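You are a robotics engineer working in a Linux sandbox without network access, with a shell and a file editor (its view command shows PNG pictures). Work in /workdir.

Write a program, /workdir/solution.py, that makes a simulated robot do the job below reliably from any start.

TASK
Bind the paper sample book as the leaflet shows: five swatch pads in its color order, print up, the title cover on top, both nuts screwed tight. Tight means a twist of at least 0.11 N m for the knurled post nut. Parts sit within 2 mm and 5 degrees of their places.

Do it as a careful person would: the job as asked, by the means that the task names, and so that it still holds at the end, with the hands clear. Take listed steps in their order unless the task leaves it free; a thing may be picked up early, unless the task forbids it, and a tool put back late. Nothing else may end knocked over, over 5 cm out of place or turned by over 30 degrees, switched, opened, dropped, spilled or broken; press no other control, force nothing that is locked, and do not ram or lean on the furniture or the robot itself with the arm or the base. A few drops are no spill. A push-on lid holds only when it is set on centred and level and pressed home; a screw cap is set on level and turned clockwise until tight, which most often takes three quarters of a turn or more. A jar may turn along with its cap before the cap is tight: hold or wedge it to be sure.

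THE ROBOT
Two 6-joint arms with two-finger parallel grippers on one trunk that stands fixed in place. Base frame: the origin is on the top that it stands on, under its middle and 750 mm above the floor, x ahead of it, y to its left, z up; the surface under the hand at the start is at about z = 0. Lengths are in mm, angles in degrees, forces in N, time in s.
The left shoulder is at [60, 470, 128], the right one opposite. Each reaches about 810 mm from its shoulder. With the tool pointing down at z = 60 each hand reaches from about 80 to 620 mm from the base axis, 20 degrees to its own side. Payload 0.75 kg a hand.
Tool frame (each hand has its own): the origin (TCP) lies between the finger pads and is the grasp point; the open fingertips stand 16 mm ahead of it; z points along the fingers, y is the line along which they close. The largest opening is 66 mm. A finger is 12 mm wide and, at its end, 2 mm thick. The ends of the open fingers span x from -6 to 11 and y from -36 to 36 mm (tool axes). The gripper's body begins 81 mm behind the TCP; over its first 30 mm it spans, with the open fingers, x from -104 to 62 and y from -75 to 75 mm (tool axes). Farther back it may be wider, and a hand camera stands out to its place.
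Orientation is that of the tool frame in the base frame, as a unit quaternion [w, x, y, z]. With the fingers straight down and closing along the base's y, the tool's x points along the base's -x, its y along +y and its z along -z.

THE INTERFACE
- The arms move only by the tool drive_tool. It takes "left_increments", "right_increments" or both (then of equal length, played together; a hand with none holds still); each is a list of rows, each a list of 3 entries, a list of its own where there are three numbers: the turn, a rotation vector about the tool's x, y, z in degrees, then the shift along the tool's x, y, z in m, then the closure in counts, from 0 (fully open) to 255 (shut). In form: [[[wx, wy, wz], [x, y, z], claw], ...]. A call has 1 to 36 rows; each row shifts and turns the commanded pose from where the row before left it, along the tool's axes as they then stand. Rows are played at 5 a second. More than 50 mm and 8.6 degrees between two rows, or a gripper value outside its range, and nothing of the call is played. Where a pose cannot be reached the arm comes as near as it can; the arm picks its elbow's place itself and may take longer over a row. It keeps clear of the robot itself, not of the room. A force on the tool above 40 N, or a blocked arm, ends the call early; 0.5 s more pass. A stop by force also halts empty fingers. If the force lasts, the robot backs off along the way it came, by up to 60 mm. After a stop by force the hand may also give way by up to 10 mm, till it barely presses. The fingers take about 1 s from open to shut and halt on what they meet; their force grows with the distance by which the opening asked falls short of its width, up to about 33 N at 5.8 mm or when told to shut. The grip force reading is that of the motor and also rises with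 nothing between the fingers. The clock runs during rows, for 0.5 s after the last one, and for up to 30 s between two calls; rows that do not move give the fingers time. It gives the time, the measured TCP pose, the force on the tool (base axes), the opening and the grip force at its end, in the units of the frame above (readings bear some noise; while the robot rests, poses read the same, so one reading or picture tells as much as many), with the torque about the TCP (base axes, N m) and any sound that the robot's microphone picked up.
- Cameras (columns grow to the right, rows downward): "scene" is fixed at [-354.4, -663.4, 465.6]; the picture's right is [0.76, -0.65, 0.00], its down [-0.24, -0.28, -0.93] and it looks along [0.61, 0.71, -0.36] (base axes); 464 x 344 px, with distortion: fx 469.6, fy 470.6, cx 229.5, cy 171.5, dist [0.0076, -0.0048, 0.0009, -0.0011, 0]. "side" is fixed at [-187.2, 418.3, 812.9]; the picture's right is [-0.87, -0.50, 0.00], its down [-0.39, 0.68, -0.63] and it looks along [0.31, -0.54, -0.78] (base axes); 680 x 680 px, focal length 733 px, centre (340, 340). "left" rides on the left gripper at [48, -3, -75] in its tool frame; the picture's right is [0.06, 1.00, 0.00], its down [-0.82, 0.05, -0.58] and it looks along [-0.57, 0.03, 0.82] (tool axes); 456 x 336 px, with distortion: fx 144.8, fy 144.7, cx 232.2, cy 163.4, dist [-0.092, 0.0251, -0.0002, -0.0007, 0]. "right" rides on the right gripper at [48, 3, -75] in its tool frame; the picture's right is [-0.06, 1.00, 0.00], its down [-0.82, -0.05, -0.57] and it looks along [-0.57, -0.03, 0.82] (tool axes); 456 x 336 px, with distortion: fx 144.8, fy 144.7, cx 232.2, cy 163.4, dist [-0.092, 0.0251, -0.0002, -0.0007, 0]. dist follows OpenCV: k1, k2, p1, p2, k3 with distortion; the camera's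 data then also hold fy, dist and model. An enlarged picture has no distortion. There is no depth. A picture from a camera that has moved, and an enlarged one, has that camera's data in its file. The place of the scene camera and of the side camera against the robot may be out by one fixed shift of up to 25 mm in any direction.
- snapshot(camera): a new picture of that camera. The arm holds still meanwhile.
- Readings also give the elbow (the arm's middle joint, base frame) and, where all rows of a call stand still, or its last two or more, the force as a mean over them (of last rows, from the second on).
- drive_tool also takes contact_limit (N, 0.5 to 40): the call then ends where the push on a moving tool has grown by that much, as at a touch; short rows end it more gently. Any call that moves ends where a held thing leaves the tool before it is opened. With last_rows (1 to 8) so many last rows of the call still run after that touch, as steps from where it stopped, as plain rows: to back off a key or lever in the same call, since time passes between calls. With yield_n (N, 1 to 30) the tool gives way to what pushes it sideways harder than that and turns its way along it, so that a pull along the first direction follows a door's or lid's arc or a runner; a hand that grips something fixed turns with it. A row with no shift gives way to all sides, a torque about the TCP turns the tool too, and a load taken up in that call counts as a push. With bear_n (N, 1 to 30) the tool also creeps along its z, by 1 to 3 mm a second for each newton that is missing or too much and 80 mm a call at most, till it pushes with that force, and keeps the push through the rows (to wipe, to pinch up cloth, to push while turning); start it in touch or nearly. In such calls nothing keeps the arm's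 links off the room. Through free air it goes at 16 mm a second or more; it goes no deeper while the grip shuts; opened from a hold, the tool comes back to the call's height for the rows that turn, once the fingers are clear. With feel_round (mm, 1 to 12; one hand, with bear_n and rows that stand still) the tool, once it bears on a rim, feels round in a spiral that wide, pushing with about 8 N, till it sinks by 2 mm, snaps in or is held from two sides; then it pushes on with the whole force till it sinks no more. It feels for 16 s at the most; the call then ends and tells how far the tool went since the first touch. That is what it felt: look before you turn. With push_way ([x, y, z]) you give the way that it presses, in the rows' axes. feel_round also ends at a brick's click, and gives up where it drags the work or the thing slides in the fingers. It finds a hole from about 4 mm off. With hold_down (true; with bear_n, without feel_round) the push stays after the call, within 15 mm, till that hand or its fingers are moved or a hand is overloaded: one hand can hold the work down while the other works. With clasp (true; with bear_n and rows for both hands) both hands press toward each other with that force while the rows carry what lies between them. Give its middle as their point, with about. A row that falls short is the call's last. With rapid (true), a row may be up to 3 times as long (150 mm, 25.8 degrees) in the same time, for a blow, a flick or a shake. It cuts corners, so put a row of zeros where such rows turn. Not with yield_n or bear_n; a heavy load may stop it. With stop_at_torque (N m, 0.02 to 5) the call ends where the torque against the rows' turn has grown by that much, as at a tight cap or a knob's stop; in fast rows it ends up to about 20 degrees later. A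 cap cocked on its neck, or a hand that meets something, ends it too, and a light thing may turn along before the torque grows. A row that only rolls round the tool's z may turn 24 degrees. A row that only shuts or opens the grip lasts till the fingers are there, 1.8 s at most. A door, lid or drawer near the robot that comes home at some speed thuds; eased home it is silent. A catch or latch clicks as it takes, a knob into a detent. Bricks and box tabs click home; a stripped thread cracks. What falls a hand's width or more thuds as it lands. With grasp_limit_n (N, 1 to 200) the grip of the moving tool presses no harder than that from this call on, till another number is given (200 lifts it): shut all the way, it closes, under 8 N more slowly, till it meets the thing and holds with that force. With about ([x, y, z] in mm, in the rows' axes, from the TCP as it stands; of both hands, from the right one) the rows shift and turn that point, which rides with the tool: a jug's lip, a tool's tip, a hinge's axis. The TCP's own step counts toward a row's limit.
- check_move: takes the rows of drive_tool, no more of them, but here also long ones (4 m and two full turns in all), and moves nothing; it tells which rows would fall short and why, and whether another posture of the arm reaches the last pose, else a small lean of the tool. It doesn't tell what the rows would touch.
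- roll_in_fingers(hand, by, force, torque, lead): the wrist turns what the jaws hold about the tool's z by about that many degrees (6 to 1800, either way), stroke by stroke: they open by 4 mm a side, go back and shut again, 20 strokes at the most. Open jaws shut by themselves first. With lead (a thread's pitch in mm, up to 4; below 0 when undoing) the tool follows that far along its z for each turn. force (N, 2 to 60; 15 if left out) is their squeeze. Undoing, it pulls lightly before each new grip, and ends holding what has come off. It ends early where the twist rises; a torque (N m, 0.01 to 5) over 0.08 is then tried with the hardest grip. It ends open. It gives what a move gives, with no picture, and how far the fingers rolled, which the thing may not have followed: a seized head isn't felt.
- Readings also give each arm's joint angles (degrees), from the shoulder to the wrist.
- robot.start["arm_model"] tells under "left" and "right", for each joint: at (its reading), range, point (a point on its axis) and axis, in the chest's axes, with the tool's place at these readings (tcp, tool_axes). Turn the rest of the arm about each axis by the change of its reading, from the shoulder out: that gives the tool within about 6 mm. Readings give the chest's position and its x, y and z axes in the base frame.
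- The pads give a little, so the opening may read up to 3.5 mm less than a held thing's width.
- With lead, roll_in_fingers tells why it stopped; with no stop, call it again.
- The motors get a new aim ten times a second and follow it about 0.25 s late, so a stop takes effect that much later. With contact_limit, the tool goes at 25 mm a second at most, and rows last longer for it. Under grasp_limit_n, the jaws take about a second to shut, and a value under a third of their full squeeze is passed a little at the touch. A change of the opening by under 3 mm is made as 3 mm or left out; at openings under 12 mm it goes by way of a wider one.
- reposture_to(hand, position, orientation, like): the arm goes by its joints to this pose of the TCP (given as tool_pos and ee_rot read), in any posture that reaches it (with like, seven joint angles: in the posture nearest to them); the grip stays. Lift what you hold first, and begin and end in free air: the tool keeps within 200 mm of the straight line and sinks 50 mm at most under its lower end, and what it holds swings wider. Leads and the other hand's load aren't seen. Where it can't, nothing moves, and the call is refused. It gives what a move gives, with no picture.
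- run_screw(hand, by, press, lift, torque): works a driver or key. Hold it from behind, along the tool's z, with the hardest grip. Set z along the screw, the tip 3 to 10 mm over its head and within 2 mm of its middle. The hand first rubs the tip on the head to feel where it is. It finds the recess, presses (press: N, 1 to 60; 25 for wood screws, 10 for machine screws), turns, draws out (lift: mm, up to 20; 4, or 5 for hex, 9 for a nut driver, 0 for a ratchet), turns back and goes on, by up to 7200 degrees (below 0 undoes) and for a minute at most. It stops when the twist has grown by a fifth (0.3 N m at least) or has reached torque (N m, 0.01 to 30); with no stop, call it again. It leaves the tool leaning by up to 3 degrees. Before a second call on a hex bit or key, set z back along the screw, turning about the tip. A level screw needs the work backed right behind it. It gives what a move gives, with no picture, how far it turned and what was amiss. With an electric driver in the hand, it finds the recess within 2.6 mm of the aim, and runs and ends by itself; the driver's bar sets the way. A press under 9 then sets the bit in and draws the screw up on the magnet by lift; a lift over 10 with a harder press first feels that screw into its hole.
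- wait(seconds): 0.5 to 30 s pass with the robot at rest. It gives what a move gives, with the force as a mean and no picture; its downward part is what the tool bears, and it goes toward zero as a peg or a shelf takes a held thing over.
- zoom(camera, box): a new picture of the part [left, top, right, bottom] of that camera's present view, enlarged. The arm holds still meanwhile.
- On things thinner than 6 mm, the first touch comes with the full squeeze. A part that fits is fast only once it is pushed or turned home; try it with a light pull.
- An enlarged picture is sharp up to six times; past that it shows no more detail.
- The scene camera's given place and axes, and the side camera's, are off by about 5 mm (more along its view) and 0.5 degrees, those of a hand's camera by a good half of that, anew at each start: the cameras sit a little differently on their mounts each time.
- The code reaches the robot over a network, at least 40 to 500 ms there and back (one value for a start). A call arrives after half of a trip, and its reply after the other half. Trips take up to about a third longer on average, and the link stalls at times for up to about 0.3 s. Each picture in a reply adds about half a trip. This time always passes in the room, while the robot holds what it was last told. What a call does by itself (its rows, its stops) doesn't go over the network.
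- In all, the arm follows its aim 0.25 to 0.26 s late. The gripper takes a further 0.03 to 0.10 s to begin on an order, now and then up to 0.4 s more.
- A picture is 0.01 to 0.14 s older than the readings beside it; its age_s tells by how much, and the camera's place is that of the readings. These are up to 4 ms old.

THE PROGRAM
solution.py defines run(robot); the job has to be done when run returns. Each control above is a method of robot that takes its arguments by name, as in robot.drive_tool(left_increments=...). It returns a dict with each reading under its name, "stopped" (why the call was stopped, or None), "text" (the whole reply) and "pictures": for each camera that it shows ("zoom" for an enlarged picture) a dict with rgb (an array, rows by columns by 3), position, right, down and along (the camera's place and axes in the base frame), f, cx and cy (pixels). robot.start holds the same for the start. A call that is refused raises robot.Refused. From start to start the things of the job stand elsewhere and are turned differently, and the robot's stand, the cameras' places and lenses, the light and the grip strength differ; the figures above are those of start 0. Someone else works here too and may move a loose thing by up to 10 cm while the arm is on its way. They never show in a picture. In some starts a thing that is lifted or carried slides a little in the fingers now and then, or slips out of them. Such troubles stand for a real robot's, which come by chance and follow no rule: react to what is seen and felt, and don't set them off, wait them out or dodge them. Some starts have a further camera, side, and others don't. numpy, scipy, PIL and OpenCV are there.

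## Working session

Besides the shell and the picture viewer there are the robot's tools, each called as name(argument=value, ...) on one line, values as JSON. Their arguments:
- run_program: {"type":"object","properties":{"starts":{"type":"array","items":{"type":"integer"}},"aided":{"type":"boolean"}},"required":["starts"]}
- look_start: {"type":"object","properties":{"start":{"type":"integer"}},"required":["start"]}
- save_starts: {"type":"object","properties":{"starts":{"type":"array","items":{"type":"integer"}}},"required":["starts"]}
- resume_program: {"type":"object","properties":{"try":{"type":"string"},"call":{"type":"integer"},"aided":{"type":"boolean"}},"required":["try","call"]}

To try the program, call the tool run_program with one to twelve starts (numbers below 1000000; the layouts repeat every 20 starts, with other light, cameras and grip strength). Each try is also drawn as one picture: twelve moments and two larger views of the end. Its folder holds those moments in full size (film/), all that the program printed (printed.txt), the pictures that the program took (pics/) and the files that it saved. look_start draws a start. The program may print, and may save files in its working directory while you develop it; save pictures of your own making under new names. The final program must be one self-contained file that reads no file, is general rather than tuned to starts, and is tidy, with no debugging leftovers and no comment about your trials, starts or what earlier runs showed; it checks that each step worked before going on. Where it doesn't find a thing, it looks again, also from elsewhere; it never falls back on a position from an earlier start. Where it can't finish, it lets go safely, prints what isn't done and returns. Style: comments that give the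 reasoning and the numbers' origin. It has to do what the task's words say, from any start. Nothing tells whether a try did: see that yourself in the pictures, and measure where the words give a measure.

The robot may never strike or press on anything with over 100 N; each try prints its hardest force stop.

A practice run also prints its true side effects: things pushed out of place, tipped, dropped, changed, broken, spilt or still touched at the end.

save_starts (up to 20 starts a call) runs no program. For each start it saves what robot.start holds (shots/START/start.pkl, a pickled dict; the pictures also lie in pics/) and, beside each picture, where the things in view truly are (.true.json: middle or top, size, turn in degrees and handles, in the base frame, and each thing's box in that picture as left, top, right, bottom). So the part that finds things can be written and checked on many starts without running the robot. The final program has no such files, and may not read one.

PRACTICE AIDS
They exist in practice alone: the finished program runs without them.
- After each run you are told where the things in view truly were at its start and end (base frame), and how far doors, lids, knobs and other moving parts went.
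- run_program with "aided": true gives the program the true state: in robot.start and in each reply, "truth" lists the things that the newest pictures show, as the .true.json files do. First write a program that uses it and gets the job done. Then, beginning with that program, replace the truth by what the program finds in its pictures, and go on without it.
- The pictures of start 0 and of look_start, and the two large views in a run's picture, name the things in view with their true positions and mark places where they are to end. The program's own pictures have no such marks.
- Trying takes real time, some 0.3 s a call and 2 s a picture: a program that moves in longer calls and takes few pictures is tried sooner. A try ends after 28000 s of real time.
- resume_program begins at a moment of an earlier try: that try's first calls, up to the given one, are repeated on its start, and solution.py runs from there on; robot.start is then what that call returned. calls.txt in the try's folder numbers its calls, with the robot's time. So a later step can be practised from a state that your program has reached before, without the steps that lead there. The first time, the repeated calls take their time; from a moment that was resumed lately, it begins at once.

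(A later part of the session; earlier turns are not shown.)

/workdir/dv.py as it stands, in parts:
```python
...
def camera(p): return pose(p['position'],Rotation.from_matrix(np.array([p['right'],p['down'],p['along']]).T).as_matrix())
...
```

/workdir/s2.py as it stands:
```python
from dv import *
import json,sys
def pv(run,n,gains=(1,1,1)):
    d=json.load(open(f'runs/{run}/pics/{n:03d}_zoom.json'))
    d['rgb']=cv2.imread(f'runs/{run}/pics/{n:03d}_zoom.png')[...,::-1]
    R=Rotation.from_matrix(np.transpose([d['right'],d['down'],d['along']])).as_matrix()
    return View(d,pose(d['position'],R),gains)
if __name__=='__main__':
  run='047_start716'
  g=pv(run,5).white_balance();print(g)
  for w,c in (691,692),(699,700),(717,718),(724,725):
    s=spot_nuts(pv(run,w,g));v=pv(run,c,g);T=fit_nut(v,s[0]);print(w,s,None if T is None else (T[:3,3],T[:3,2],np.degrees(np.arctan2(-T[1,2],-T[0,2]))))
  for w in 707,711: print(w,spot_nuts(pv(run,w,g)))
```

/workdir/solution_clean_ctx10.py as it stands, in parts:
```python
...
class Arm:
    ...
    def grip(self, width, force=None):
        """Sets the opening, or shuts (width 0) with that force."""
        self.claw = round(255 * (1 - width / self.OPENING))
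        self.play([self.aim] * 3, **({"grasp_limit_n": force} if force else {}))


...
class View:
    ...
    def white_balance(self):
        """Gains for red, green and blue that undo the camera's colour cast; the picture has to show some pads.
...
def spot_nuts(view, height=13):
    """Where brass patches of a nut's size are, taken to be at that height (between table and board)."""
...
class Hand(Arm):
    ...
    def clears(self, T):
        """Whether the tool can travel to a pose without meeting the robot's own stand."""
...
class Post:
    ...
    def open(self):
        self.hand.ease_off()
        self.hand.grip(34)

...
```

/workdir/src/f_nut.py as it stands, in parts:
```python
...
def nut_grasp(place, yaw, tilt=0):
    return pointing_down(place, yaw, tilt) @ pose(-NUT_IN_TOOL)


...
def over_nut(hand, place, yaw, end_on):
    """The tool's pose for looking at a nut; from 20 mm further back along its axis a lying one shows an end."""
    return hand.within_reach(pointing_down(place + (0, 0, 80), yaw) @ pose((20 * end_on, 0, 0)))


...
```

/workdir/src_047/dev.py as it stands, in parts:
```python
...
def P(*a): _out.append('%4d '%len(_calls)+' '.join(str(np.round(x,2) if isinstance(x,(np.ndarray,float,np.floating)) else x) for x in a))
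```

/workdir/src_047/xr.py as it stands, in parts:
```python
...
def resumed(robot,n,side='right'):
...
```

run_program(starts=[716,801,802,803,804,805,809,812,818,816,806,815], aided=false)

```text
start 716: the program ran to its end; ended at 1849 s after 1003 calls; force stops 0; side effects: none; picture: runs/055_start716/film.png
truly, at the start (base frame, mm): purple swatch pad middle [322.0, 190.0, 24.0], turned -87.0 degrees; green swatch pad middle [152.0, 181.0, 24.0], turned -87.0 degrees; yellow swatch pad middle [178.0, -269.0, 24.0], turned -87.0 degrees; orange swatch pad middle [348.0, -259.0, 24.0], turned 93.0 degrees; red swatch pad middle [237.0, 186.0, 24.0], turned 93.0 degrees; title cover middle [335.0, -34.0, 21.0], turned -87.0 degrees; knurled post nut middle [86.0, -61.0, 7.0], turned -136.0 degrees; knurled post nut middle [112.0, -157.0, 9.0], turned 100.0 degrees; white swatch pad middle [263.0, -264.0, 24.0], turned -87.0 degrees; sample book board middle [250.0, -39.0, 10.0], turned -87.0 degrees; back cover middle [225.0, -40.0, 38.0], turned -87.0 degrees; leaflet middle [532.0, 89.0, 133.0], turned -87.0 degrees
truly, at the end (base frame, mm): purple swatch pad middle [226.0, -41.0, 18.0], turned -87.0 degrees; green swatch pad middle [225.0, -41.0, 26.0], turned -87.0 degrees; yellow swatch pad middle [226.0, -41.0, 34.0], turned -87.0 degrees; orange swatch pad middle [226.0, -41.0, 42.0], turned -87.0 degrees; red swatch pad middle [226.0, -41.0, 50.0], turned -87.0 degrees; title cover middle [226.0, -41.0, 56.0], turned -87.0 degrees; knurled post nut middle [240.0, 8.0, 64.0], turned 135.0 degrees; knurled post nut middle [244.0, -88.0, 64.0], turned -4.0 degrees; white swatch pad middle [264.0, -264.0, 24.0],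 turned -87.0 degrees; back cover middle [226.0, -41.0, 38.0], turned -87.0 degrees; sample book board middle [251.0, -40.0, 10.0], turned -87.0 degrees; leaflet middle [532.0, 89.0, 133.0], turned -87.0 degrees; tied bouquet middle [513.0, 622.0, 221.0], turned -90.0 degrees
The leaflet's order, from the bottom up: purple, green, yellow, orange, red
A nut is screwed down with at least 0.14 N m.
A nut is screwed down with at least 0.16 N m.
The book is bound.

start 801: the program ran to its end; ended at 1690 s after 865 calls; force stops 0; side effects: none; picture: runs/055_start801/film.png
truly, at the start (base frame, mm): purple swatch pad middle [372.0, 240.0, 24.0], turned -87.0 degrees; green swatch pad middle [202.0, 231.0, 24.0], turned -87.0 degrees; yellow swatch pad middle [228.0, -219.0, 24.0], turned -87.0 degrees; orange swatch pad middle [398.0, -209.0, 24.0], turned 93.0 degrees; red swatch pad middle [287.0, 236.0, 24.0], turned 93.0 degrees; title cover middle [385.0, 16.0, 21.0], turned -87.0 degrees; knurled post nut middle [138.0, 66.0, 7.0], turned 7.0 degrees; knurled post nut middle [187.0, 7.0, 19.0], turned 41.0 degrees; back cover middle [275.0, 10.0, 38.0], turned -87.0 degrees; sample book board middle [300.0, 11.0, 10.0], turned -87.0 degrees; white swatch pad middle [313.0, -214.0, 24.0], turned -87.0 degrees; tied bouquet middle [563.0, 672.0, 221.0], turned -90.0 degrees; leaflet middle [606.0, 36.0, 133.0], turned -79.0 degrees; glass jar middle [547.0, 665.0, 79.0], turned -90.0 degrees
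truly, at the end (base frame, mm): purple swatch pad middle [274.0, 10.0, 18.0], turned -87.0 degrees; green swatch pad middle [275.0, 10.0, 26.0], turned -87.0 degrees; yellow swatch pad middle [274.0, 10.0, 34.0], turned -87.0 degrees; orange swatch pad middle [275.0, 10.0, 42.0], turned -87.0 degrees; red swatch pad middle [275.0, 10.0, 50.0], turned -87.0 degrees; title cover middle [275.0, 10.0, 56.0], turned -87.0 degrees; knurled post nut middle [288.0, 59.0, 64.0], turned -91.0 degrees; knurled post nut middle [293.0, -37.0, 64.0], turned 125.0 degrees; white swatch pad middle [313.0, -214.0, 24.0], turned -87.0 degrees; back cover middle [275.0, 10.0, 38.0], turned -87.0 degrees; sample book board middle [300.0, 11.0, 10.0], turned -87.0 degrees; leaflet middle [606.0, 36.0, 133.0], turned -79.0 degrees
The leaflet's order, from the bottom up: purple, green, yellow, orange, red
A nut is screwed down with at least 0.14 N m.
A nut is screwed down with at least 0.16 N m.
The book is bound.

start 802: the program ran to its end; ended at 1753 s after 904 calls; force stops 0; side effects: none; picture: runs/055_start802/film.png
truly, at the start (base frame, mm): purple swatch pad middle [372.0, 240.0, 24.0], turned -87.0 degrees; green swatch pad middle [202.0, 231.0, 24.0], turned -87.0 degrees; yellow swatch pad middle [228.0, -219.0, 24.0], turned -87.0 degrees; orange swatch pad middle [398.0, -209.0, 24.0], turned 93.0 degrees; red swatch pad middle [287.0, 236.0, 24.0], turned 93.0 degrees; title cover middle [385.0, 16.0, 21.0], turned -87.0 degrees; knurled post nut middle [146.0, -15.0, 7.0], turned -21.0 degrees; knurled post nut middle [134.0, -68.0, 7.0], turned 114.0 degrees; back cover middle [275.0, 10.0, 38.0], turned -87.0 degrees; sample book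 board middle [300.0, 11.0, 10.0], turned -87.0 degrees; white swatch pad middle [313.0, -214.0, 24.0], turned -87.0 degrees; leaflet middle [585.0, -26.0, 133.0], turned -83.0 degrees
truly, at the end (base frame, mm): purple swatch pad middle [277.0, 7.0, 18.0], turned -87.0 degrees; green swatch pad middle [277.0, 7.0, 26.0], turned -87.0 degrees; yellow swatch pad middle [277.0, 8.0, 34.0], turned -87.0 degrees; orange swatch pad middle [276.0, 8.0, 42.0], turned -87.0 degrees; red swatch pad middle [276.0, 8.0, 50.0], turned -87.0 degrees; title cover middle [276.0, 8.0, 56.0], turned -87.0 degrees; knurled post nut middle [290.0, 56.0, 64.0], turned -135.0 degrees; knurled post nut middle [295.0, -40.0, 64.0], turned 47.0 degrees; white swatch pad middle [313.0, -215.0, 24.0], turned -87.0 degrees; back cover middle [276.0, 7.0, 38.0], turned -87.0 degrees; sample book board middle [301.0, 10.0, 10.0], turned -87.0 degrees; leaflet middle [585.0, -26.0, 133.0], turned -83.0 degrees
The leaflet's order, from the bottom up: purple, green, yellow, orange, red
A nut is screwed down with at least 0.14 N m.
A nut is screwed down with at least 0.14 N m.
The book is bound.

start 803: the program ran to its end; ended at 2075 s after 1120 calls; force stops 0; side effects: none; picture: runs/055_start803/film.png
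truly, at the start (base frame, mm): purple swatch pad middle [322.0, 240.0, 24.0], turned -87.0 degrees; green swatch pad middle [152.0, 231.0, 24.0], turned -87.0 degrees; yellow swatch pad middle [178.0, -219.0, 24.0], turned -87.0 degrees; orange swatch pad middle [348.0, -209.0, 24.0], turned 93.0 degrees; red swatch pad middle [237.0, 236.0, 24.0], turned 93.0 degrees; title cover middle [335.0, 16.0, 21.0], turned -87.0 degrees; knurled post nut middle [137.0, 15.0, 19.0], turned 62.0 degrees; knurled post nut middle [99.0, -87.0, 7.0], turned 170.0 degrees; back cover middle [225.0, 10.0, 38.0], turned -87.0 degrees; sample book board middle [250.0, 11.0, 10.0], turned -87.0 degrees; white swatch pad middle [263.0, -214.0, 24.0], turned -87.0 degrees; leaflet middle [545.0, 53.0, 133.0], turned -81.0 degrees; tied bouquet middle [513.0, 672.0, 221.0], turned -90.0 degrees; glass jar middle [497.0, 665.0, 79.0], turned -90.0 degrees
truly, at the end (base frame, mm): purple swatch pad middle [225.0, 11.0, 18.0], turned -88.0 degrees; green swatch pad middle [225.0, 10.0, 26.0], turned -87.0 degrees; yellow swatch pad middle [225.0, 11.0, 34.0], turned -87.0 degrees; orange swatch pad middle [225.0, 11.0, 42.0], turned -87.0 degrees; red swatch pad middle [225.0, 11.0, 50.0], turned -87.0 degrees; title cover middle [226.0, 11.0, 56.0], turned -87.0 degrees; knurled post nut middle [243.0, -37.0, 64.0], turned 155.0 degrees; knurled post nut middle [11.0, -74.0, 7.0], turned 168.0 degrees; white swatch pad middle [263.0, -213.0, 24.0], turned -87.0 degrees; back cover middle [225.0, 10.0, 38.0], turned -87.0 degrees; sample book board middle [250.0, 11.0, 10.0], turned -87.0 degrees; leaflet middle [545.0, 53.0, 133.0], turned -81.0 degrees
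The leaflet's order, from the bottom up: purple, green, yellow, orange, red
A step has to be done again: the right arm was stopped: stopped in row 7 (right hand): the held thing left the tool; the commanded pose is now the measured one
A step has to be done again: the right arm was stopped: stopped in row 21 (right hand): the held thing left the tool; the commanded pose is now the measured one
A step has to be done again: the nut has moved
A nut is screwed down with at least 0.18 N m.
A step has to be done again: the left arm was stopped: it fell short
A step has to be done again: the nut lies out of reach
A step has to be done again: the nut lies out of reach
A step has to be done again: the left arm was stopped: it fell short
A step has to be done again: the nut lies out of reach
A step has to be done again: the left arm was stopped: it fell short
A step has to be done again: the left arm was stopped: it fell short
A step has to be done again: the left arm was stopped: it fell short
Giving up: no success in 8 attempts
Not done: the other nut

start 804: the program ran to its end; ended at 1709 s after 916 calls; force stops 0; side effects: none; picture: runs/055_start804/film.png
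truly, at the start (base frame, mm): purple swatch pad middle [372.0, 240.0, 24.0], turned -87.0 degrees; green swatch pad middle [202.0, 231.0, 24.0], turned -87.0 degrees; yellow swatch pad middle [228.0, -219.0, 24.0], turned -87.0 degrees; orange swatch pad middle [398.0, -209.0, 24.0], turned 93.0 degrees; red swatch pad middle [287.0, 236.0, 24.0], turned 93.0 degrees; title cover middle [385.0, 16.0, 21.0], turned -87.0 degrees; knurled post nut middle [159.0, -105.0, 7.0], turned -148.0 degrees; knurled post nut middle [186.0, -57.0, 19.0], turned -168.0 degrees; white swatch pad middle [313.0, -214.0, 24.0], turned -87.0 degrees; back cover middle [275.0, 10.0, 38.0], turned -87.0 degrees; sample book board middle [300.0, 11.0, 10.0], turned -87.0 degrees; leaflet middle [572.0, -8.0, 133.0], turned -88.0 degrees
truly, at the end (base frame, mm): purple swatch pad middle [276.0, 9.0, 18.0], turned -88.0 degrees; green swatch pad middle [275.0, 9.0, 26.0], turned -88.0 degrees; yellow swatch pad middle [276.0, 10.0, 34.0], turned -88.0 degrees; orange swatch pad middle [276.0, 10.0, 42.0], turned -88.0 degrees; red swatch pad middle [275.0, 9.0, 50.0], turned -88.0 degrees; title cover middle [276.0, 10.0, 56.0], turned -87.0 degrees; knurled post nut middle [294.0, -38.0, 64.0], turned -68.0 degrees; knurled post nut middle [289.0, 58.0, 64.0], turned 77.0 degrees; white swatch pad middle [313.0, -214.0, 24.0], turned -87.0 degrees; back cover middle [275.0, 9.0, 38.0], turned -87.0 degrees; sample book board middle [300.0, 11.0, 10.0], turned -87.0 degrees; leaflet middle [572.0, -8.0, 133.0], turned -88.0 degrees
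The leaflet's order, from the bottom up: purple, green, yellow, orange, red
A nut is screwed down with at least 0.15 N m.
A nut is screwed down with at least 0.16 N m.
The book is bound.

start 805: the program ran to its end; ended at 1689 s after 930 calls; force stops 0; side effects: none; picture: runs/055_start805/film.png
truly, at the start (base frame, mm): purple swatch pad middle [322.0, 190.0, 24.0], turned -87.0 degrees; green swatch pad middle [152.0, 181.0, 24.0], turned -87.0 degrees; yellow swatch pad middle [178.0, -269.0, 24.0], turned -87.0 degrees; orange swatch pad middle [348.0, -259.0, 24.0], turned 93.0 degrees; red swatch pad middle [237.0, 186.0, 24.0], turned 93.0 degrees; title cover middle [335.0, -34.0, 21.0], turned -87.0 degrees; knurled post nut middle [58.0, -139.0, 7.0], turned 139.0 degrees; knurled post nut middle [133.0, -164.0, 19.0], turned -37.0 degrees; leaflet middle [518.0, 11.0, 133.0], turned -90.0 degrees; white swatch pad middle [263.0, -264.0, 24.0], turned -87.0 degrees; sample book board middle [250.0, -39.0, 10.0], turned -87.0 degrees; back cover middle [225.0, -40.0, 38.0], turned -87.0 degrees
truly, at the end (base frame, mm): purple swatch pad middle [226.0, -39.0, 18.0], turned -87.0 degrees; green swatch pad middle [226.0, -39.0, 26.0], turned -87.0 degrees; yellow swatch pad middle [226.0, -39.0, 34.0], turned -86.0 degrees; orange swatch pad middle [226.0, -39.0, 42.0], turned -86.0 degrees; red swatch pad middle [226.0, -39.0, 50.0], turned -86.0 degrees; title cover middle [226.0, -38.0, 56.0], turned -87.0 degrees; knurled post nut middle [239.0, 10.0, 64.0], turned -128.0 degrees; knurled post nut middle [244.0, -86.0, 64.0], turned 62.0 degrees; white swatch pad middle [263.0, -263.0, 24.0], turned -87.0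 degrees; back cover middle [226.0, -39.0, 38.0], turned -87.0 degrees; sample book board middle [250.0, -38.0, 10.0], turned -87.0 degrees; leaflet middle [518.0, 11.0, 133.0], turned -90.0 degrees; tied bouquet middle [513.0, 622.0, 221.0], turned -90.0 degrees; glass jar middle [497.0, 615.0, 79.0], turned -90.0 degrees
The leaflet's order, from the bottom up: purple, green, yellow, orange, red
A step has to be done again: the nut has moved
A nut is screwed down with at least 0.14 N m.
A nut is screwed down with at least 0.14 N m.
The book is bound.

start 809: the program ran to its end; ended at 1895 s after 979 calls; force stops 0; side effects: none; picture: runs/055_start809/film.png
truly, at the start (base frame, mm): purple swatch pad middle [372.0, 240.0, 24.0], turned -87.0 degrees; green swatch pad middle [202.0, 231.0, 24.0], turned -87.0 degrees; yellow swatch pad middle [228.0, -219.0, 24.0], turned -87.0 degrees; orange swatch pad middle [398.0, -209.0, 24.0], turned 93.0 degrees; red swatch pad middle [287.0, 236.0, 24.0], turned 93.0 degrees; title cover middle [385.0, 16.0, 21.0], turned -87.0 degrees; knurled post nut middle [134.0, -82.0, 7.0], turned -8.0 degrees; knurled post nut middle [174.0, 1.0, 19.0], turned 177.0 degrees; back cover middle [275.0, 10.0, 38.0], turned -87.0 degrees; sample book board middle [300.0, 11.0, 10.0], turned -87.0 degrees; white swatch pad middle [313.0, -214.0, 24.0], turned -87.0 degrees; leaflet middle [565.0, 89.0, 133.0], turned -89.0 degrees
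truly, at the end (base frame, mm): purple swatch pad middle [276.0, 9.0, 18.0], turned -87.0 degrees; green swatch pad middle [276.0, 10.0, 26.0], turned -87.0 degrees; yellow swatch pad middle [276.0, 10.0, 34.0], turned -87.0 degrees; orange swatch pad middle [276.0, 10.0, 42.0], turned -87.0 degrees; red swatch pad middle [276.0, 10.0, 50.0], turned -87.0 degrees; title cover middle [277.0, 10.0, 56.0], turned -87.0 degrees; knurled post nut middle [295.0, -37.0, 64.0], turned 83.0 degrees; knurled post nut middle [290.0, 58.0, 64.0], turned 85.0 degrees; white swatch pad middle [313.0, -214.0, 24.0], turned -87.0 degrees; back cover middle [276.0, 10.0, 38.0], turned -87.0 degrees; sample book board middle [300.0, 11.0, 10.0], turned -87.0 degrees; leaflet middle [565.0, 89.0, 133.0], turned -89.0 degrees
The leaflet's order, from the bottom up: purple, green, yellow, orange, red
A nut is screwed down with at least 0.15 N m.
A nut is screwed down with at least 0.16 N m.
The book is bound.

start 812: the program ran to its end; ended at 1713 s after 867 calls; force stops 0; side effects: none; picture: runs/055_start812/film.png
truly, at the start (base frame, mm): purple swatch pad middle [372.0, 240.0, 24.0], turned -87.0 degrees; green swatch pad middle [202.0, 231.0, 24.0], turned -87.0 degrees; yellow swatch pad middle [228.0, -219.0, 24.0], turned -87.0 degrees; orange swatch pad middle [398.0, -209.0, 24.0], turned 93.0 degrees; red swatch pad middle [287.0, 236.0, 24.0], turned 93.0 degrees; title cover middle [385.0, 16.0, 21.0], turned -87.0 degrees; knurled post nut middle [171.0, 22.0, 19.0], turned -84.0 degrees; knurled post nut middle [155.0, -41.0, 9.0], turned 92.0 degrees; white swatch pad middle [313.0, -214.0, 24.0], turned -87.0 degrees; back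 cover middle [275.0, 10.0, 38.0], turned -87.0 degrees; sample book board middle [300.0, 11.0, 10.0], turned -87.0 degrees; leaflet middle [577.0, 38.0, 133.0], turned -83.0 degrees
truly, at the end (base frame, mm): purple swatch pad middle [276.0, 8.0, 18.0], turned -87.0 degrees; green swatch pad middle [275.0, 8.0, 26.0], turned -87.0 degrees; yellow swatch pad middle [276.0, 9.0, 34.0], turned -87.0 degrees; orange swatch pad middle [276.0, 9.0, 42.0], turned -87.0 degrees; red swatch pad middle [276.0, 9.0, 50.0], turned -87.0 degrees; title cover middle [276.0, 9.0, 56.0], turned -87.0 degrees; knurled post nut middle [289.0, 57.0, 64.0], turned 171.0 degrees; knurled post nut middle [294.0, -39.0, 64.0], turned 81.0 degrees; white swatch pad middle [313.0, -214.0, 24.0], turned -87.0 degrees; back cover middle [275.0, 8.0, 38.0], turned -87.0 degrees; sample book board middle [301.0, 11.0, 10.0], turned -87.0 degrees; leaflet middle [577.0, 38.0, 133.0], turned -83.0 degrees
The leaflet's order, from the bottom up: purple, green, yellow, orange, red
A nut is screwed down with at least 0.14 N m.
A nut is screwed down with at least 0.16 N m.
The book is bound.

start 818: the program ran to its end; ended at 1603 s after 855 calls; force stops 0; side effects: none; picture: runs/055_start818/film.png
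truly, at the start (base frame, mm): purple swatch pad middle [322.0, 190.0, 24.0], turned -87.0 degrees; green swatch pad middle [152.0, 181.0, 24.0], turned -87.0 degrees; yellow swatch pad middle [178.0, -269.0, 24.0], turned -87.0 degrees; orange swatch pad middle [348.0, -259.0, 24.0], turned 93.0 degrees; red swatch pad middle [237.0, 186.0, 24.0], turned 93.0 degrees; title cover middle [335.0, -34.0, 21.0], turned -87.0 degrees; knurled post nut middle [148.0, -156.0, 19.0], turned 141.0 degrees; knurled post nut middle [85.0, -65.0, 7.0], turned 96.0 degrees; sample book board middle [250.0, -39.0, 10.0], turned -87.0 degrees; back cover middle [225.0, -40.0, 38.0], turned -87.0 degrees; leaflet middle [542.0, -71.0, 133.0], turned -85.0 degrees; white swatch pad middle [263.0, -264.0, 24.0], turned -87.0 degrees
truly, at the end (base frame, mm): purple swatch pad middle [226.0, -41.0, 18.0], turned -87.0 degrees; green swatch pad middle [226.0, -41.0, 26.0], turned -87.0 degrees; yellow swatch pad middle [226.0, -41.0, 34.0], turned -87.0 degrees; orange swatch pad middle [226.0, -41.0, 42.0], turned -87.0 degrees; red swatch pad middle [225.0, -42.0, 50.0], turned -88.0 degrees; title cover middle [225.0, -42.0, 56.0], turned -87.0 degrees; knurled post nut middle [244.0, -89.0, 64.0], turned -140.0 degrees; knurled post nut middle [239.0, 7.0, 64.0], turned 4.0 degrees; white swatch pad middle [263.0, -264.0, 24.0], turned -87.0 degrees; back cover middle [225.0, -41.0, 38.0], turned -87.0 degrees; sample book board middle [250.0, -39.0, 10.0], turned -87.0 degrees; leaflet middle [542.0, -71.0, 133.0], turned -85.0 degrees; tied bouquet middle [513.0, 622.0, 221.0], turned -90.0 degrees; glass jar middle [497.0, 615.0, 79.0], turned -90.0 degrees
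The leaflet's order, from the bottom up: purple, green, yellow, orange, red
A nut is screwed down with at least 0.14 N m.
A nut is screwed down with at least 0.15 N m.
The book is bound.

start 816: the program ran to its end; ended at 1895 s after 1057 calls; force stops 0; side effects: none; picture: runs/055_start816/film.png
truly, at the start (base frame, mm): purple swatch pad middle [322.0, 190.0, 24.0], turned -87.0 degrees; green swatch pad middle [152.0, 181.0, 24.0], turned -87.0 degrees; yellow swatch pad middle [178.0, -269.0, 24.0], turned -87.0 degrees; orange swatch pad middle [348.0, -259.0, 24.0], turned 93.0 degrees; red swatch pad middle [237.0, 186.0, 24.0], turned 93.0 degrees; title cover middle [335.0, -34.0, 21.0], turned -87.0 degrees; knurled post nut middle [86.0, -61.0, 7.0], turned -136.0 degrees; knurled post nut middle [112.0, -157.0, 9.0], turned 100.0 degrees; white swatch pad middle [263.0, -264.0, 24.0], turned -87.0 degrees; sample book board middle [250.0, -39.0, 10.0], turned -87.0 degrees; back cover middle [225.0, -40.0, 38.0], turned -87.0 degrees; leaflet middle [532.0, 89.0, 133.0], turned -87.0 degrees
truly, at the end (base frame, mm): purple swatch pad middle [226.0, -41.0, 18.0], turned -88.0 degrees; green swatch pad middle [225.0, -42.0, 26.0], turned -87.0 degrees; yellow swatch pad middle [226.0, -42.0, 34.0], turned -87.0 degrees; orange swatch pad middle [226.0, -42.0, 42.0], turned -87.0 degrees; red swatch pad middle [226.0, -42.0, 50.0], turned -87.0 degrees; title cover middle [226.0, -42.0, 56.0], turned -87.0 degrees; knurled post nut middle [240.0, 7.0, 64.0], turned 138.0 degrees; knurled post nut middle [244.0, -89.0, 64.0], turned 105.0 degrees; white swatch pad middle [263.0, -265.0, 24.0], turned -87.0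 degrees; back cover middle [226.0, -42.0, 38.0], turned -87.0 degrees; sample book board middle [251.0, -40.0, 10.0], turned -87.0 degrees; leaflet middle [532.0, 89.0, 133.0], turned -87.0 degrees; tied bouquet middle [513.0, 622.0, 221.0], turned -90.0 degrees; glass jar middle [497.0, 615.0, 79.0], turned -90.0 degrees
The leaflet's order, from the bottom up: purple, green, yellow, orange, red
A step has to be done again: the left arm was stopped: stopped in row 30 (left hand): the held thing left the tool; the commanded pose is now the measured one
A step has to be done again: the red pad lay too close to the book for the fingers
A nut is screwed down with at least 0.14 N m.
A step has to be done again: the right arm was stopped: stopped in row 5 (right hand): the held thing left the tool; the commanded pose is now the measured one
A nut is screwed down with at least 0.14 N m.
The book is bound.

start 806: the program ran to its end; ended at 2321 s after 1098 calls; force stops 0; side effects: none; picture: runs/055_start806/film.png
truly, at the start (base frame, mm): purple swatch pad middle [322.0, 190.0, 24.0], turned -87.0 degrees; green swatch pad middle [152.0, 181.0, 24.0], turned -87.0 degrees; yellow swatch pad middle [178.0, -269.0, 24.0], turned -87.0 degrees; orange swatch pad middle [348.0, -259.0, 24.0], turned 93.0 degrees; red swatch pad middle [237.0, 186.0, 24.0], turned 93.0 degrees; title cover middle [335.0, -34.0, 21.0], turned -87.0 degrees; knurled post nut middle [109.0, -140.0, 9.0], turned -102.0 degrees; knurled post nut middle [103.0, -80.0, 7.0], turned -18.0 degrees; leaflet middle [538.0, 66.0, 133.0], turned -86.0 degrees; white swatch pad middle [263.0, -264.0, 24.0], turned -87.0 degrees; sample book board middle [250.0, -39.0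, 10.0], turned -87.0 degrees; back cover middle [225.0, -40.0, 38.0], turned -87.0 degrees
truly, at the end (base frame, mm): purple swatch pad middle [227.0, -40.0, 18.0], turned -87.0 degrees; green swatch pad middle [227.0, -40.0, 26.0], turned -87.0 degrees; yellow swatch pad middle [227.0, -40.0, 34.0], turned -87.0 degrees; orange swatch pad middle [227.0, -40.0, 42.0], turned -86.0 degrees; red swatch pad middle [227.0, -40.0, 50.0], turned -87.0 degrees; title cover middle [227.0, -40.0, 56.0], turned -86.0 degrees; knurled post nut middle [245.0, -87.0, 64.0], turned -110.0 degrees; knurled post nut middle [240.0, 9.0, 64.0], turned -105.0 degrees; white swatch pad middle [264.0, -265.0, 24.0], turned -86.0 degrees; back cover middle [227.0, -40.0, 38.0], turned -87.0 degrees; sample book board middle [251.0, -40.0, 10.0], turned -87.0 degrees; leaflet middle [538.0, 66.0, 133.0], turned -86.0 degrees; tied bouquet middle [513.0, 622.0, 221.0], turned -90.0 degrees; glass jar middle [497.0, 615.0, 79.0], turned -90.0 degrees
The leaflet's order, from the bottom up: purple, green, yellow, orange, red
A step has to be done again: the right arm was stopped: stopped in row 13 (right hand): the held thing left the tool; the commanded pose is now the measured one
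A step has to be done again: the holes of the orange pad missed the posts
A nut is screwed down with at least 0.16 N m.
A nut is screwed down with at least 0.14 N m.
The book is bound.

start 815: the program ran to its end; ended at 1563 s after 805 calls; force stops 0; side effects: none; picture: runs/055_start815/film.png
truly, at the start (base frame, mm): purple swatch pad middle [322.0, 190.0, 24.0], turned -87.0 degrees; green swatch pad middle [152.0, 181.0, 24.0], turned -87.0 degrees; yellow swatch pad middle [178.0, -269.0, 24.0], turned -87.0 degrees; orange swatch pad middle [348.0, -259.0, 24.0], turned 93.0 degrees; red swatch pad middle [237.0, 186.0, 24.0], turned 93.0 degrees; title cover middle [335.0, -34.0, 21.0], turned -87.0 degrees; knurled post nut middle [108.0, -162.0, 7.0], turned 45.0 degrees; knurled post nut middle [89.0, -40.0, 7.0], turned -19.0 degrees; white swatch pad middle [263.0, -264.0, 24.0], turned -87.0 degrees; sample book board middle [250.0, -39.0, 10.0], turned -87.0 degrees; back cover middle [225.0, -40.0, 38.0], turned -87.0 degrees; leaflet middle [553.0, -56.0, 133.0], turned -96.0 degrees
truly, at the end (base frame, mm): purple swatch pad middle [226.0, -42.0, 18.0], turned -87.0 degrees; green swatch pad middle [226.0, -42.0, 26.0], turned -87.0 degrees; yellow swatch pad middle [226.0, -42.0, 34.0], turned -87.0 degrees; orange swatch pad middle [225.0, -42.0, 42.0], turned -87.0 degrees; red swatch pad middle [225.0, -43.0, 50.0], turned -87.0 degrees; title cover middle [225.0, -43.0, 56.0], turned -87.0 degrees; knurled post nut middle [244.0, -90.0, 64.0], turned 127.0 degrees; knurled post nut middle [239.0, 6.0, 64.0], turned -108.0 degrees; white swatch pad middle [263.0, -265.0, 24.0], turned -87.0 degrees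; back cover middle [225.0, -42.0, 38.0], turned -87.0 degrees; sample book board middle [251.0, -40.0, 10.0], turned -87.0 degrees; leaflet middle [553.0, -56.0, 133.0], turned -96.0 degrees; tied bouquet middle [513.0, 622.0, 221.0], turned -90.0 degrees; glass jar middle [497.0, 615.0, 79.0], turned -90.0 degrees
The leaflet's order, from the bottom up: purple, green, yellow, orange, red
A nut is screwed down with at least 0.15 N m.
A nut is screwed down with at least 0.16 N m.
The book is bound.
```

```bash
cd /workdir; cat > s7.py <<'E'
from s2 import *
import glob,dv
run=sys.argv[1];a=int(sys.argv[2])
g=pv(run,5).white_balance()
calls=[l.split() for l in open(f'runs/{run}/calls.txt') if l.strip().endswith('zoom')]
for c,f in zip(calls,sorted(glob.glob(f'runs/{run}/pics/*_zoom.png'),key=lambda f:int(f.split('/')[-1].split('_')[0]))):
    n=int(f.split('/')[-1].split('_')[0])
    if n<a: continue
    v=pv(run,n,g)
    if v.camera[0,3]<190: print(n,'call',c[0],c[1],'close' if v.f>700 else 'wide ',np.round(v.camera[:3,3]),int(np.degrees(np.arctan2(-v.camera[1,2],-v.camera[0,2]))),[np.round(x[:2]).tolist() for x in spot_nuts(v)])
E
python3 s7.py 055_start803 400
```

```text
535 call 483 837.7 wide  [121.  59. 275.] -176 [[99.0, -88.0], [134.0, 12.0], [573.0, 1.0], [600.0, -143.0]]
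548 call 495 859.6 wide  [ 51. -87. 165.] -179 [[108.0, -82.0]]
549 call 496 860.0 close [ 51. -87. 165.] -179 [[108.0, -82.0]]
557 call 504 872.2 close [ 54. -82. 111.] -175 []
573 call 520 897.7 wide  [ 86.  14. 164.] 179 [[149.0, 20.0]]
574 call 521 898.1 close [ 86.  14. 164.] 179 [[149.0, 20.0]]
583 call 529 910.4 close [ 90.  20. 120.] -176 [[145.0, 20.0]]
939 call 874 1633.0 wide  [123.  61. 277.] -178 [[570.0, 0.0], [599.0, -143.0]]
943 call 878 1644.8 wide  [113. -56. 263.] 174 [[302.0, -29.0], [665.0, 27.0]]
946 call 881 1648.3 wide  [ 119. -157.  275.] 176 [[644.0, 58.0], [680.0, -99.0]]
950 call 885 1659.8 wide  [131. 155. 272.] -178 [[577.0, -24.0]]
953 call 888 1665.5 wide  [167. 180. 274.] 93 [[270.0, -88.0], [599.0, -169.0]]
957 call 892 1671.9 wide  [ 155. -173.  271.] -99 [[40.0, -82.0], [289.0, 2.0]]
975 call 909 1704.5 wide  [120.  60. 279.] -178 [[570.0, 1.0], [598.0, -143.0]]
979 call 913 1716.3 wide  [112. -53. 267.] 174 [[302.0, -30.0], [661.0, 23.0]]
982 call 916 1719.8 wide  [ 119. -156.  276.] 176 [[645.0, 57.0]]
986 call 920 1731.5 wide  [110. 154. 274.] -178 [[579.0, -21.0]]
989 call 923 1737.2 wide  [168. 180. 275.] 93 [[269.0, -88.0]]
993 call 927 1743.6 wide  [ 154. -174.  271.] -98 [[39.0, -82.0], [289.0, 2.0]]
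999 call 933 1757.4 wide  [-24. -79. 171.] -175 [[5.0, -74.0]]
1000 call 934 1757.8 close [-24. -79. 171.] -175 [[5.0, -74.0]]
1019 call 953 1779.6 wide  [121. 163. 281.] -179 [[573.0, -23.0]]
1024 call 957 1791.2 wide  [ 113. -150.  273.] 176 [[648.0, 57.0]]
1027 call 960 1796.9 wide  [ 162. -176.  276.] -98 [[41.0, -83.0], [287.0, 1.0]]
1033 call 966 1810.5 wide  [-21. -78. 167.] -174 [[5.0, -75.0]]
1034 call 967 1810.8 close [-21. -78. 167.] -174 [[5.0, -74.0]]
1053 call 986 1830.6 wide  [167. 181. 276.] 92 [[269.0, -87.0], [597.0, -168.0]]
1057 call 990 1837.0 wide  [ 157. -171.  272.] -99 [[40.0, -82.0], [289.0, 1.0]]
1085 call 1017 1886.8 wide  [-21. -81. 170.] -173 [[5.0, -75.0]]
1086 call 1018 1887.1 close [-21. -81. 170.] -173 [[5.0, -74.0]]
1169 call 1100 2022.8 wide  [112. -54. 272.] 174 [[302.0, -30.0], [658.0, 23.0]]
1173 call 1104 2034.7 wide  [119.  54. 270.] -175 [[576.0, 2.0], [603.0, -142.0]]
1176 call 1107 2038.2 wide  [122. 161. 278.] -177 [[577.0, -24.0]]
1180 call 1111 2049.8 wide  [ 117. -154.  264.] 174 [[688.0, -97.0], [654.0, 63.0]]
1183 call 1114 2055.5 wide  [ 161. -176.  276.] -98 [[40.0, -83.0], [287.0, -0.0]]
```

View /workdir/runs/055_start803/film.png

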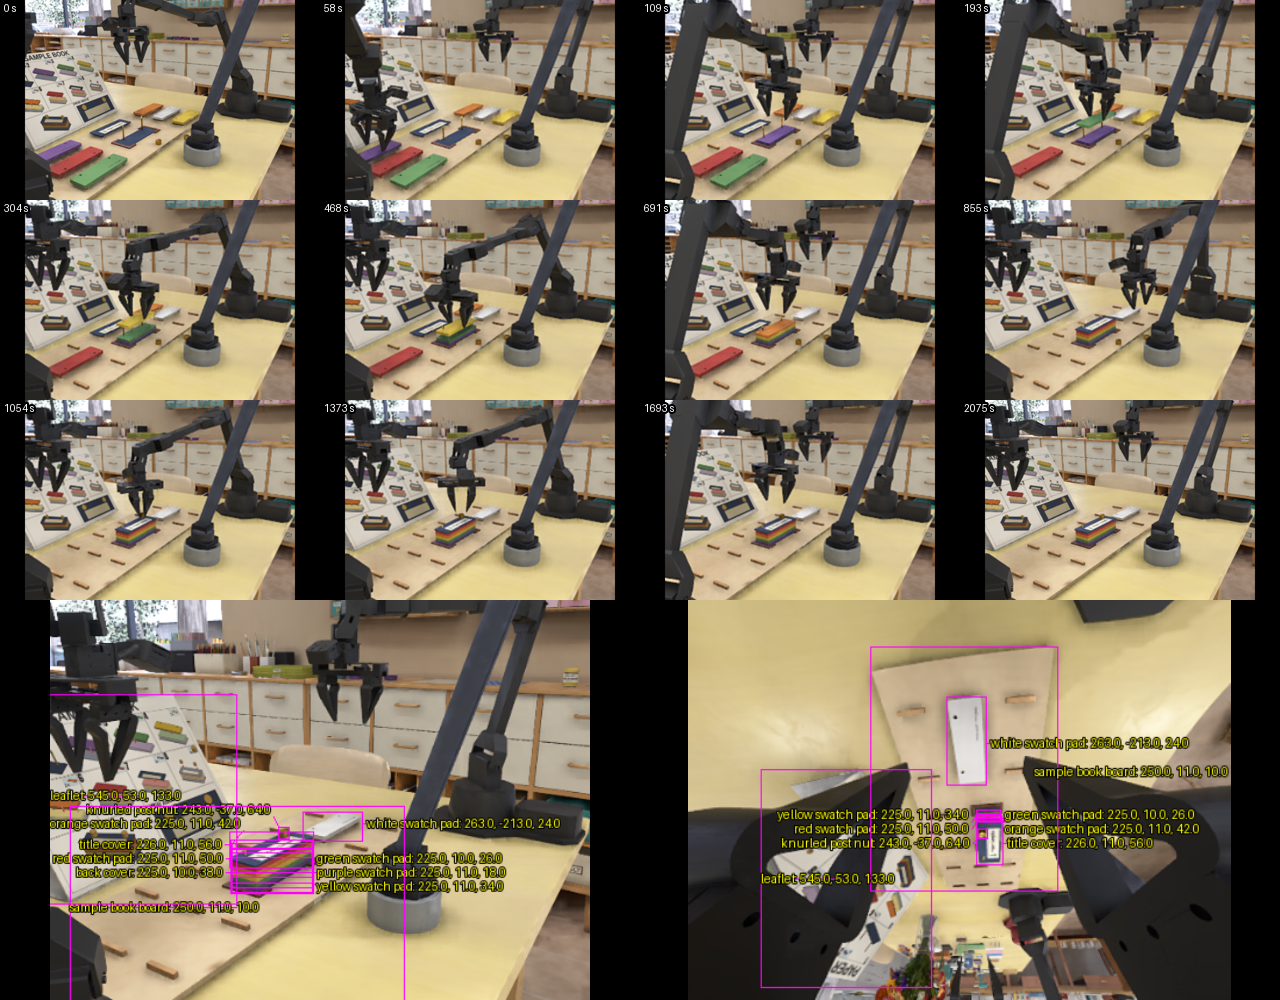

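save_starts(starts=[803])

```text
shots/803: start.pkl, pics/000_scene.true.json, pics/000_right.true.json, pics/000_left.true.json, pics/000_side.true.json
```

```bash
cd /workdir && python3 mkres2.py 716 803 && cat > src/y1.py <<'E'

def run(robot):
    job=resumed(robot,803);h=job.hand
    def line(place,tilts):
        t=np.degrees(np.arctan2(-place[1],-place[0]))
        return [str(tilt)+':'+''.join('.#'[int(h.clears(nut_grasp(place,t+yaw+180*(tilt<0),tilt)))] for yaw in range(-45,46,15)) for tilt in tilts]
    for w in (66,30):
        h.grip(w)
        for p in (5,-74,8),(60,0,8):
            P(w,p,*line(np.array(p,float),(0,15,30,40,-30,-45,-60)))
    for w in (66,30):
      h.grip(w)
      for r in (55,65,75):
        for a in (-110,-85,-45,0):
            place=np.array([r*np.cos(np.radians(a)),r*np.sin(np.radians(a)),8.])
            t=np.degrees(np.arctan2(-place[1],-place[0]))
            P(w,r,np.round(place[:2]),'look',''.join(str(int(h.clears(over_nut(h,place,yaw,False)))) for yaw in (183,t)),*line(place,(15,30,-45)))
E
./mk.sh src/e_book.py src/f_nut.py src/g_job.py src/xr.py src/y1.py; python3 m1.py 055_start803 548 557 946 957 999 1000 1033 1085
```

```text
(no output)
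```

resume_program(try="055_start803", call=892, aided=true)

```text
start 803: the program ran to its end; ended at 1826 s after 690 calls; force stops 0; side effects: none; picture: runs/057_start803/film.png
truly, at the start (base frame, mm): purple swatch pad middle [322.0, 240.0, 24.0], turned -87.0 degrees; green swatch pad middle [152.0, 231.0, 24.0], turned -87.0 degrees; yellow swatch pad middle [178.0, -219.0, 24.0], turned -87.0 degrees; orange swatch pad middle [348.0, -209.0, 24.0], turned 93.0 degrees; red swatch pad middle [237.0, 236.0, 24.0], turned 93.0 degrees; title cover middle [335.0, 16.0, 21.0], turned -87.0 degrees; knurled post nut middle [137.0, 15.0, 19.0], turned 62.0 degrees; knurled post nut middle [99.0, -87.0, 7.0], turned 170.0 degrees; back cover middle [225.0, 10.0, 38.0], turned -87.0 degrees; sample book board middle [250.0, 11.0, 10.0], turned -87.0 degrees; white swatch pad middle [263.0, -214.0, 24.0], turned -87.0 degrees; leaflet middle [545.0, 53.0, 133.0], turned -81.0 degrees; tied bouquet middle [513.0, 672.0, 221.0], turned -90.0 degrees; glass jar middle [497.0, 665.0, 79.0], turned -90.0 degrees
truly, at the end (base frame, mm): purple swatch pad middle [225.0, 11.0, 18.0], turned -88.0 degrees; green swatch pad middle [225.0, 10.0, 26.0], turned -87.0 degrees; yellow swatch pad middle [225.0, 11.0, 34.0], turned -87.0 degrees; orange swatch pad middle [225.0, 11.0, 42.0], turned -87.0 degrees; red swatch pad middle [225.0, 11.0, 50.0], turned -87.0 degrees; title cover middle [226.0, 11.0, 56.0], turned -87.0 degrees; knurled post nut middle [243.0, -37.0, 64.0], turned 155.0 degrees; knurled post nut middle [11.0, -74.0, 7.0], turned 168.0 degrees; white swatch pad middle [263.0, -213.0, 24.0], turned -87.0 degrees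; back cover middle [225.0, 10.0, 38.0], turned -87.0 degrees; sample book board middle [250.0, 11.0, 10.0], turned -87.0 degrees; leaflet middle [545.0, 53.0, 133.0], turned -81.0 degrees
```

```bash
cd /workdir && cp solution_clean_ctx10.py solution.py; R=$(ls -d runs/* | tail -1); echo $R; cut -c1-500 $R/trace.txt; cat $R/printed.txt
```

```text
runs/057_start803
  47 66 (5, -74, 8) 0:....... 15:..#.#.. 30:..###.. 40:..#.#.. -30:..###.. -45:..###.. -60:..#..#.
  92 66 (60, 0, 8) 0:....... 15:...##.. 30:...##.. 40:...##.. -30:..####. -45:..###.. -60:..###..
 139 30 (5, -74, 8) 0:....... 15:....#.. 30:..###.. 40:..#.#.. -30:.#####. -45:..###.. -60:..#..#.
 184 30 (60, 0, 8) 0:....... 15:...##.. 30:...##.. 40:...##.. -30:..####. -45:..###.. -60:..###..
 206 66 55 [-19. -52.] look 00 15:....... 30:....... -45:.......
 226 66 55 [  5. -55.] look 00 15:....... 30:....... -45:.......
 247 66 55 [ 39. -39.] look 01 15:....... 30:....... -45:.......
 269 66 55 [55.  0.] look 11 15:...##.. 30:...##.. -45:...##..
 290 66 65 [-22. -61.] look 00 15:...#... 30:...#... -45:...#...
 310 66 65 [  6. -65.] look 00 15:....#.. 30:....... -45:....#..
 331 66 65 [ 46. -46.] look 11 15:...##.. 30:...##.. -45:...###.
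 353 66 65 [65.  0.] look 11 15:..####. 30:..####. -45:..####.
 374 66 75 [-26. -70.] look 00 15:..###.. 30:..###.. -45:..###..
 394 66 75 [  7. -75.] look 00 15:..#.#.. 30:..#.#.. -45:..#.##.
 415 66 75 [ 53. -53.] look 11 15:..####. 30:..####. -45:..####.
 437 66 75 [75.  0.] look 11 15:.###### 30:.#####. -45:.#####.
 459 30 55 [-19. -52.] look 00 15:....... 30:....... -45:.......
 479 30 55 [  5. -55.] look 00 15:....... 30:....... -45:.......
 500 30 55 [ 39. -39.] look 01 15:....... 30:....... -45:.......
 522 30 55 [55.  0.] look 11 15:....... 30:....... -45:...#...
 543 30 65 [-22. -61.] look 00 15:....... 30:....... -45:.......
 563 30 65 [  6. -65.] look 00 15:....... 30:....... -45:.......
 584 30 65 [ 46. -46.] look 11 15:....... 30:....... -45:...###.
 606 30 65 [65.  0.] look 11 15:..####. 30:..####. -45:.#####.
 627 30 75 [-26. -70.] look 00 15:..###.. 30:..###.. -45:..###..
 647 30 75 [  7. -75.] look 00 15:..#.#.. 30:..#.#.. -45:.##.##.
 668 30 75 [ 53. -53.] look 11 15:.###### 30:.###### -45:.######
 690 30 75 [75.  0.] look 11 15:####### 30:####### -45:######.
```

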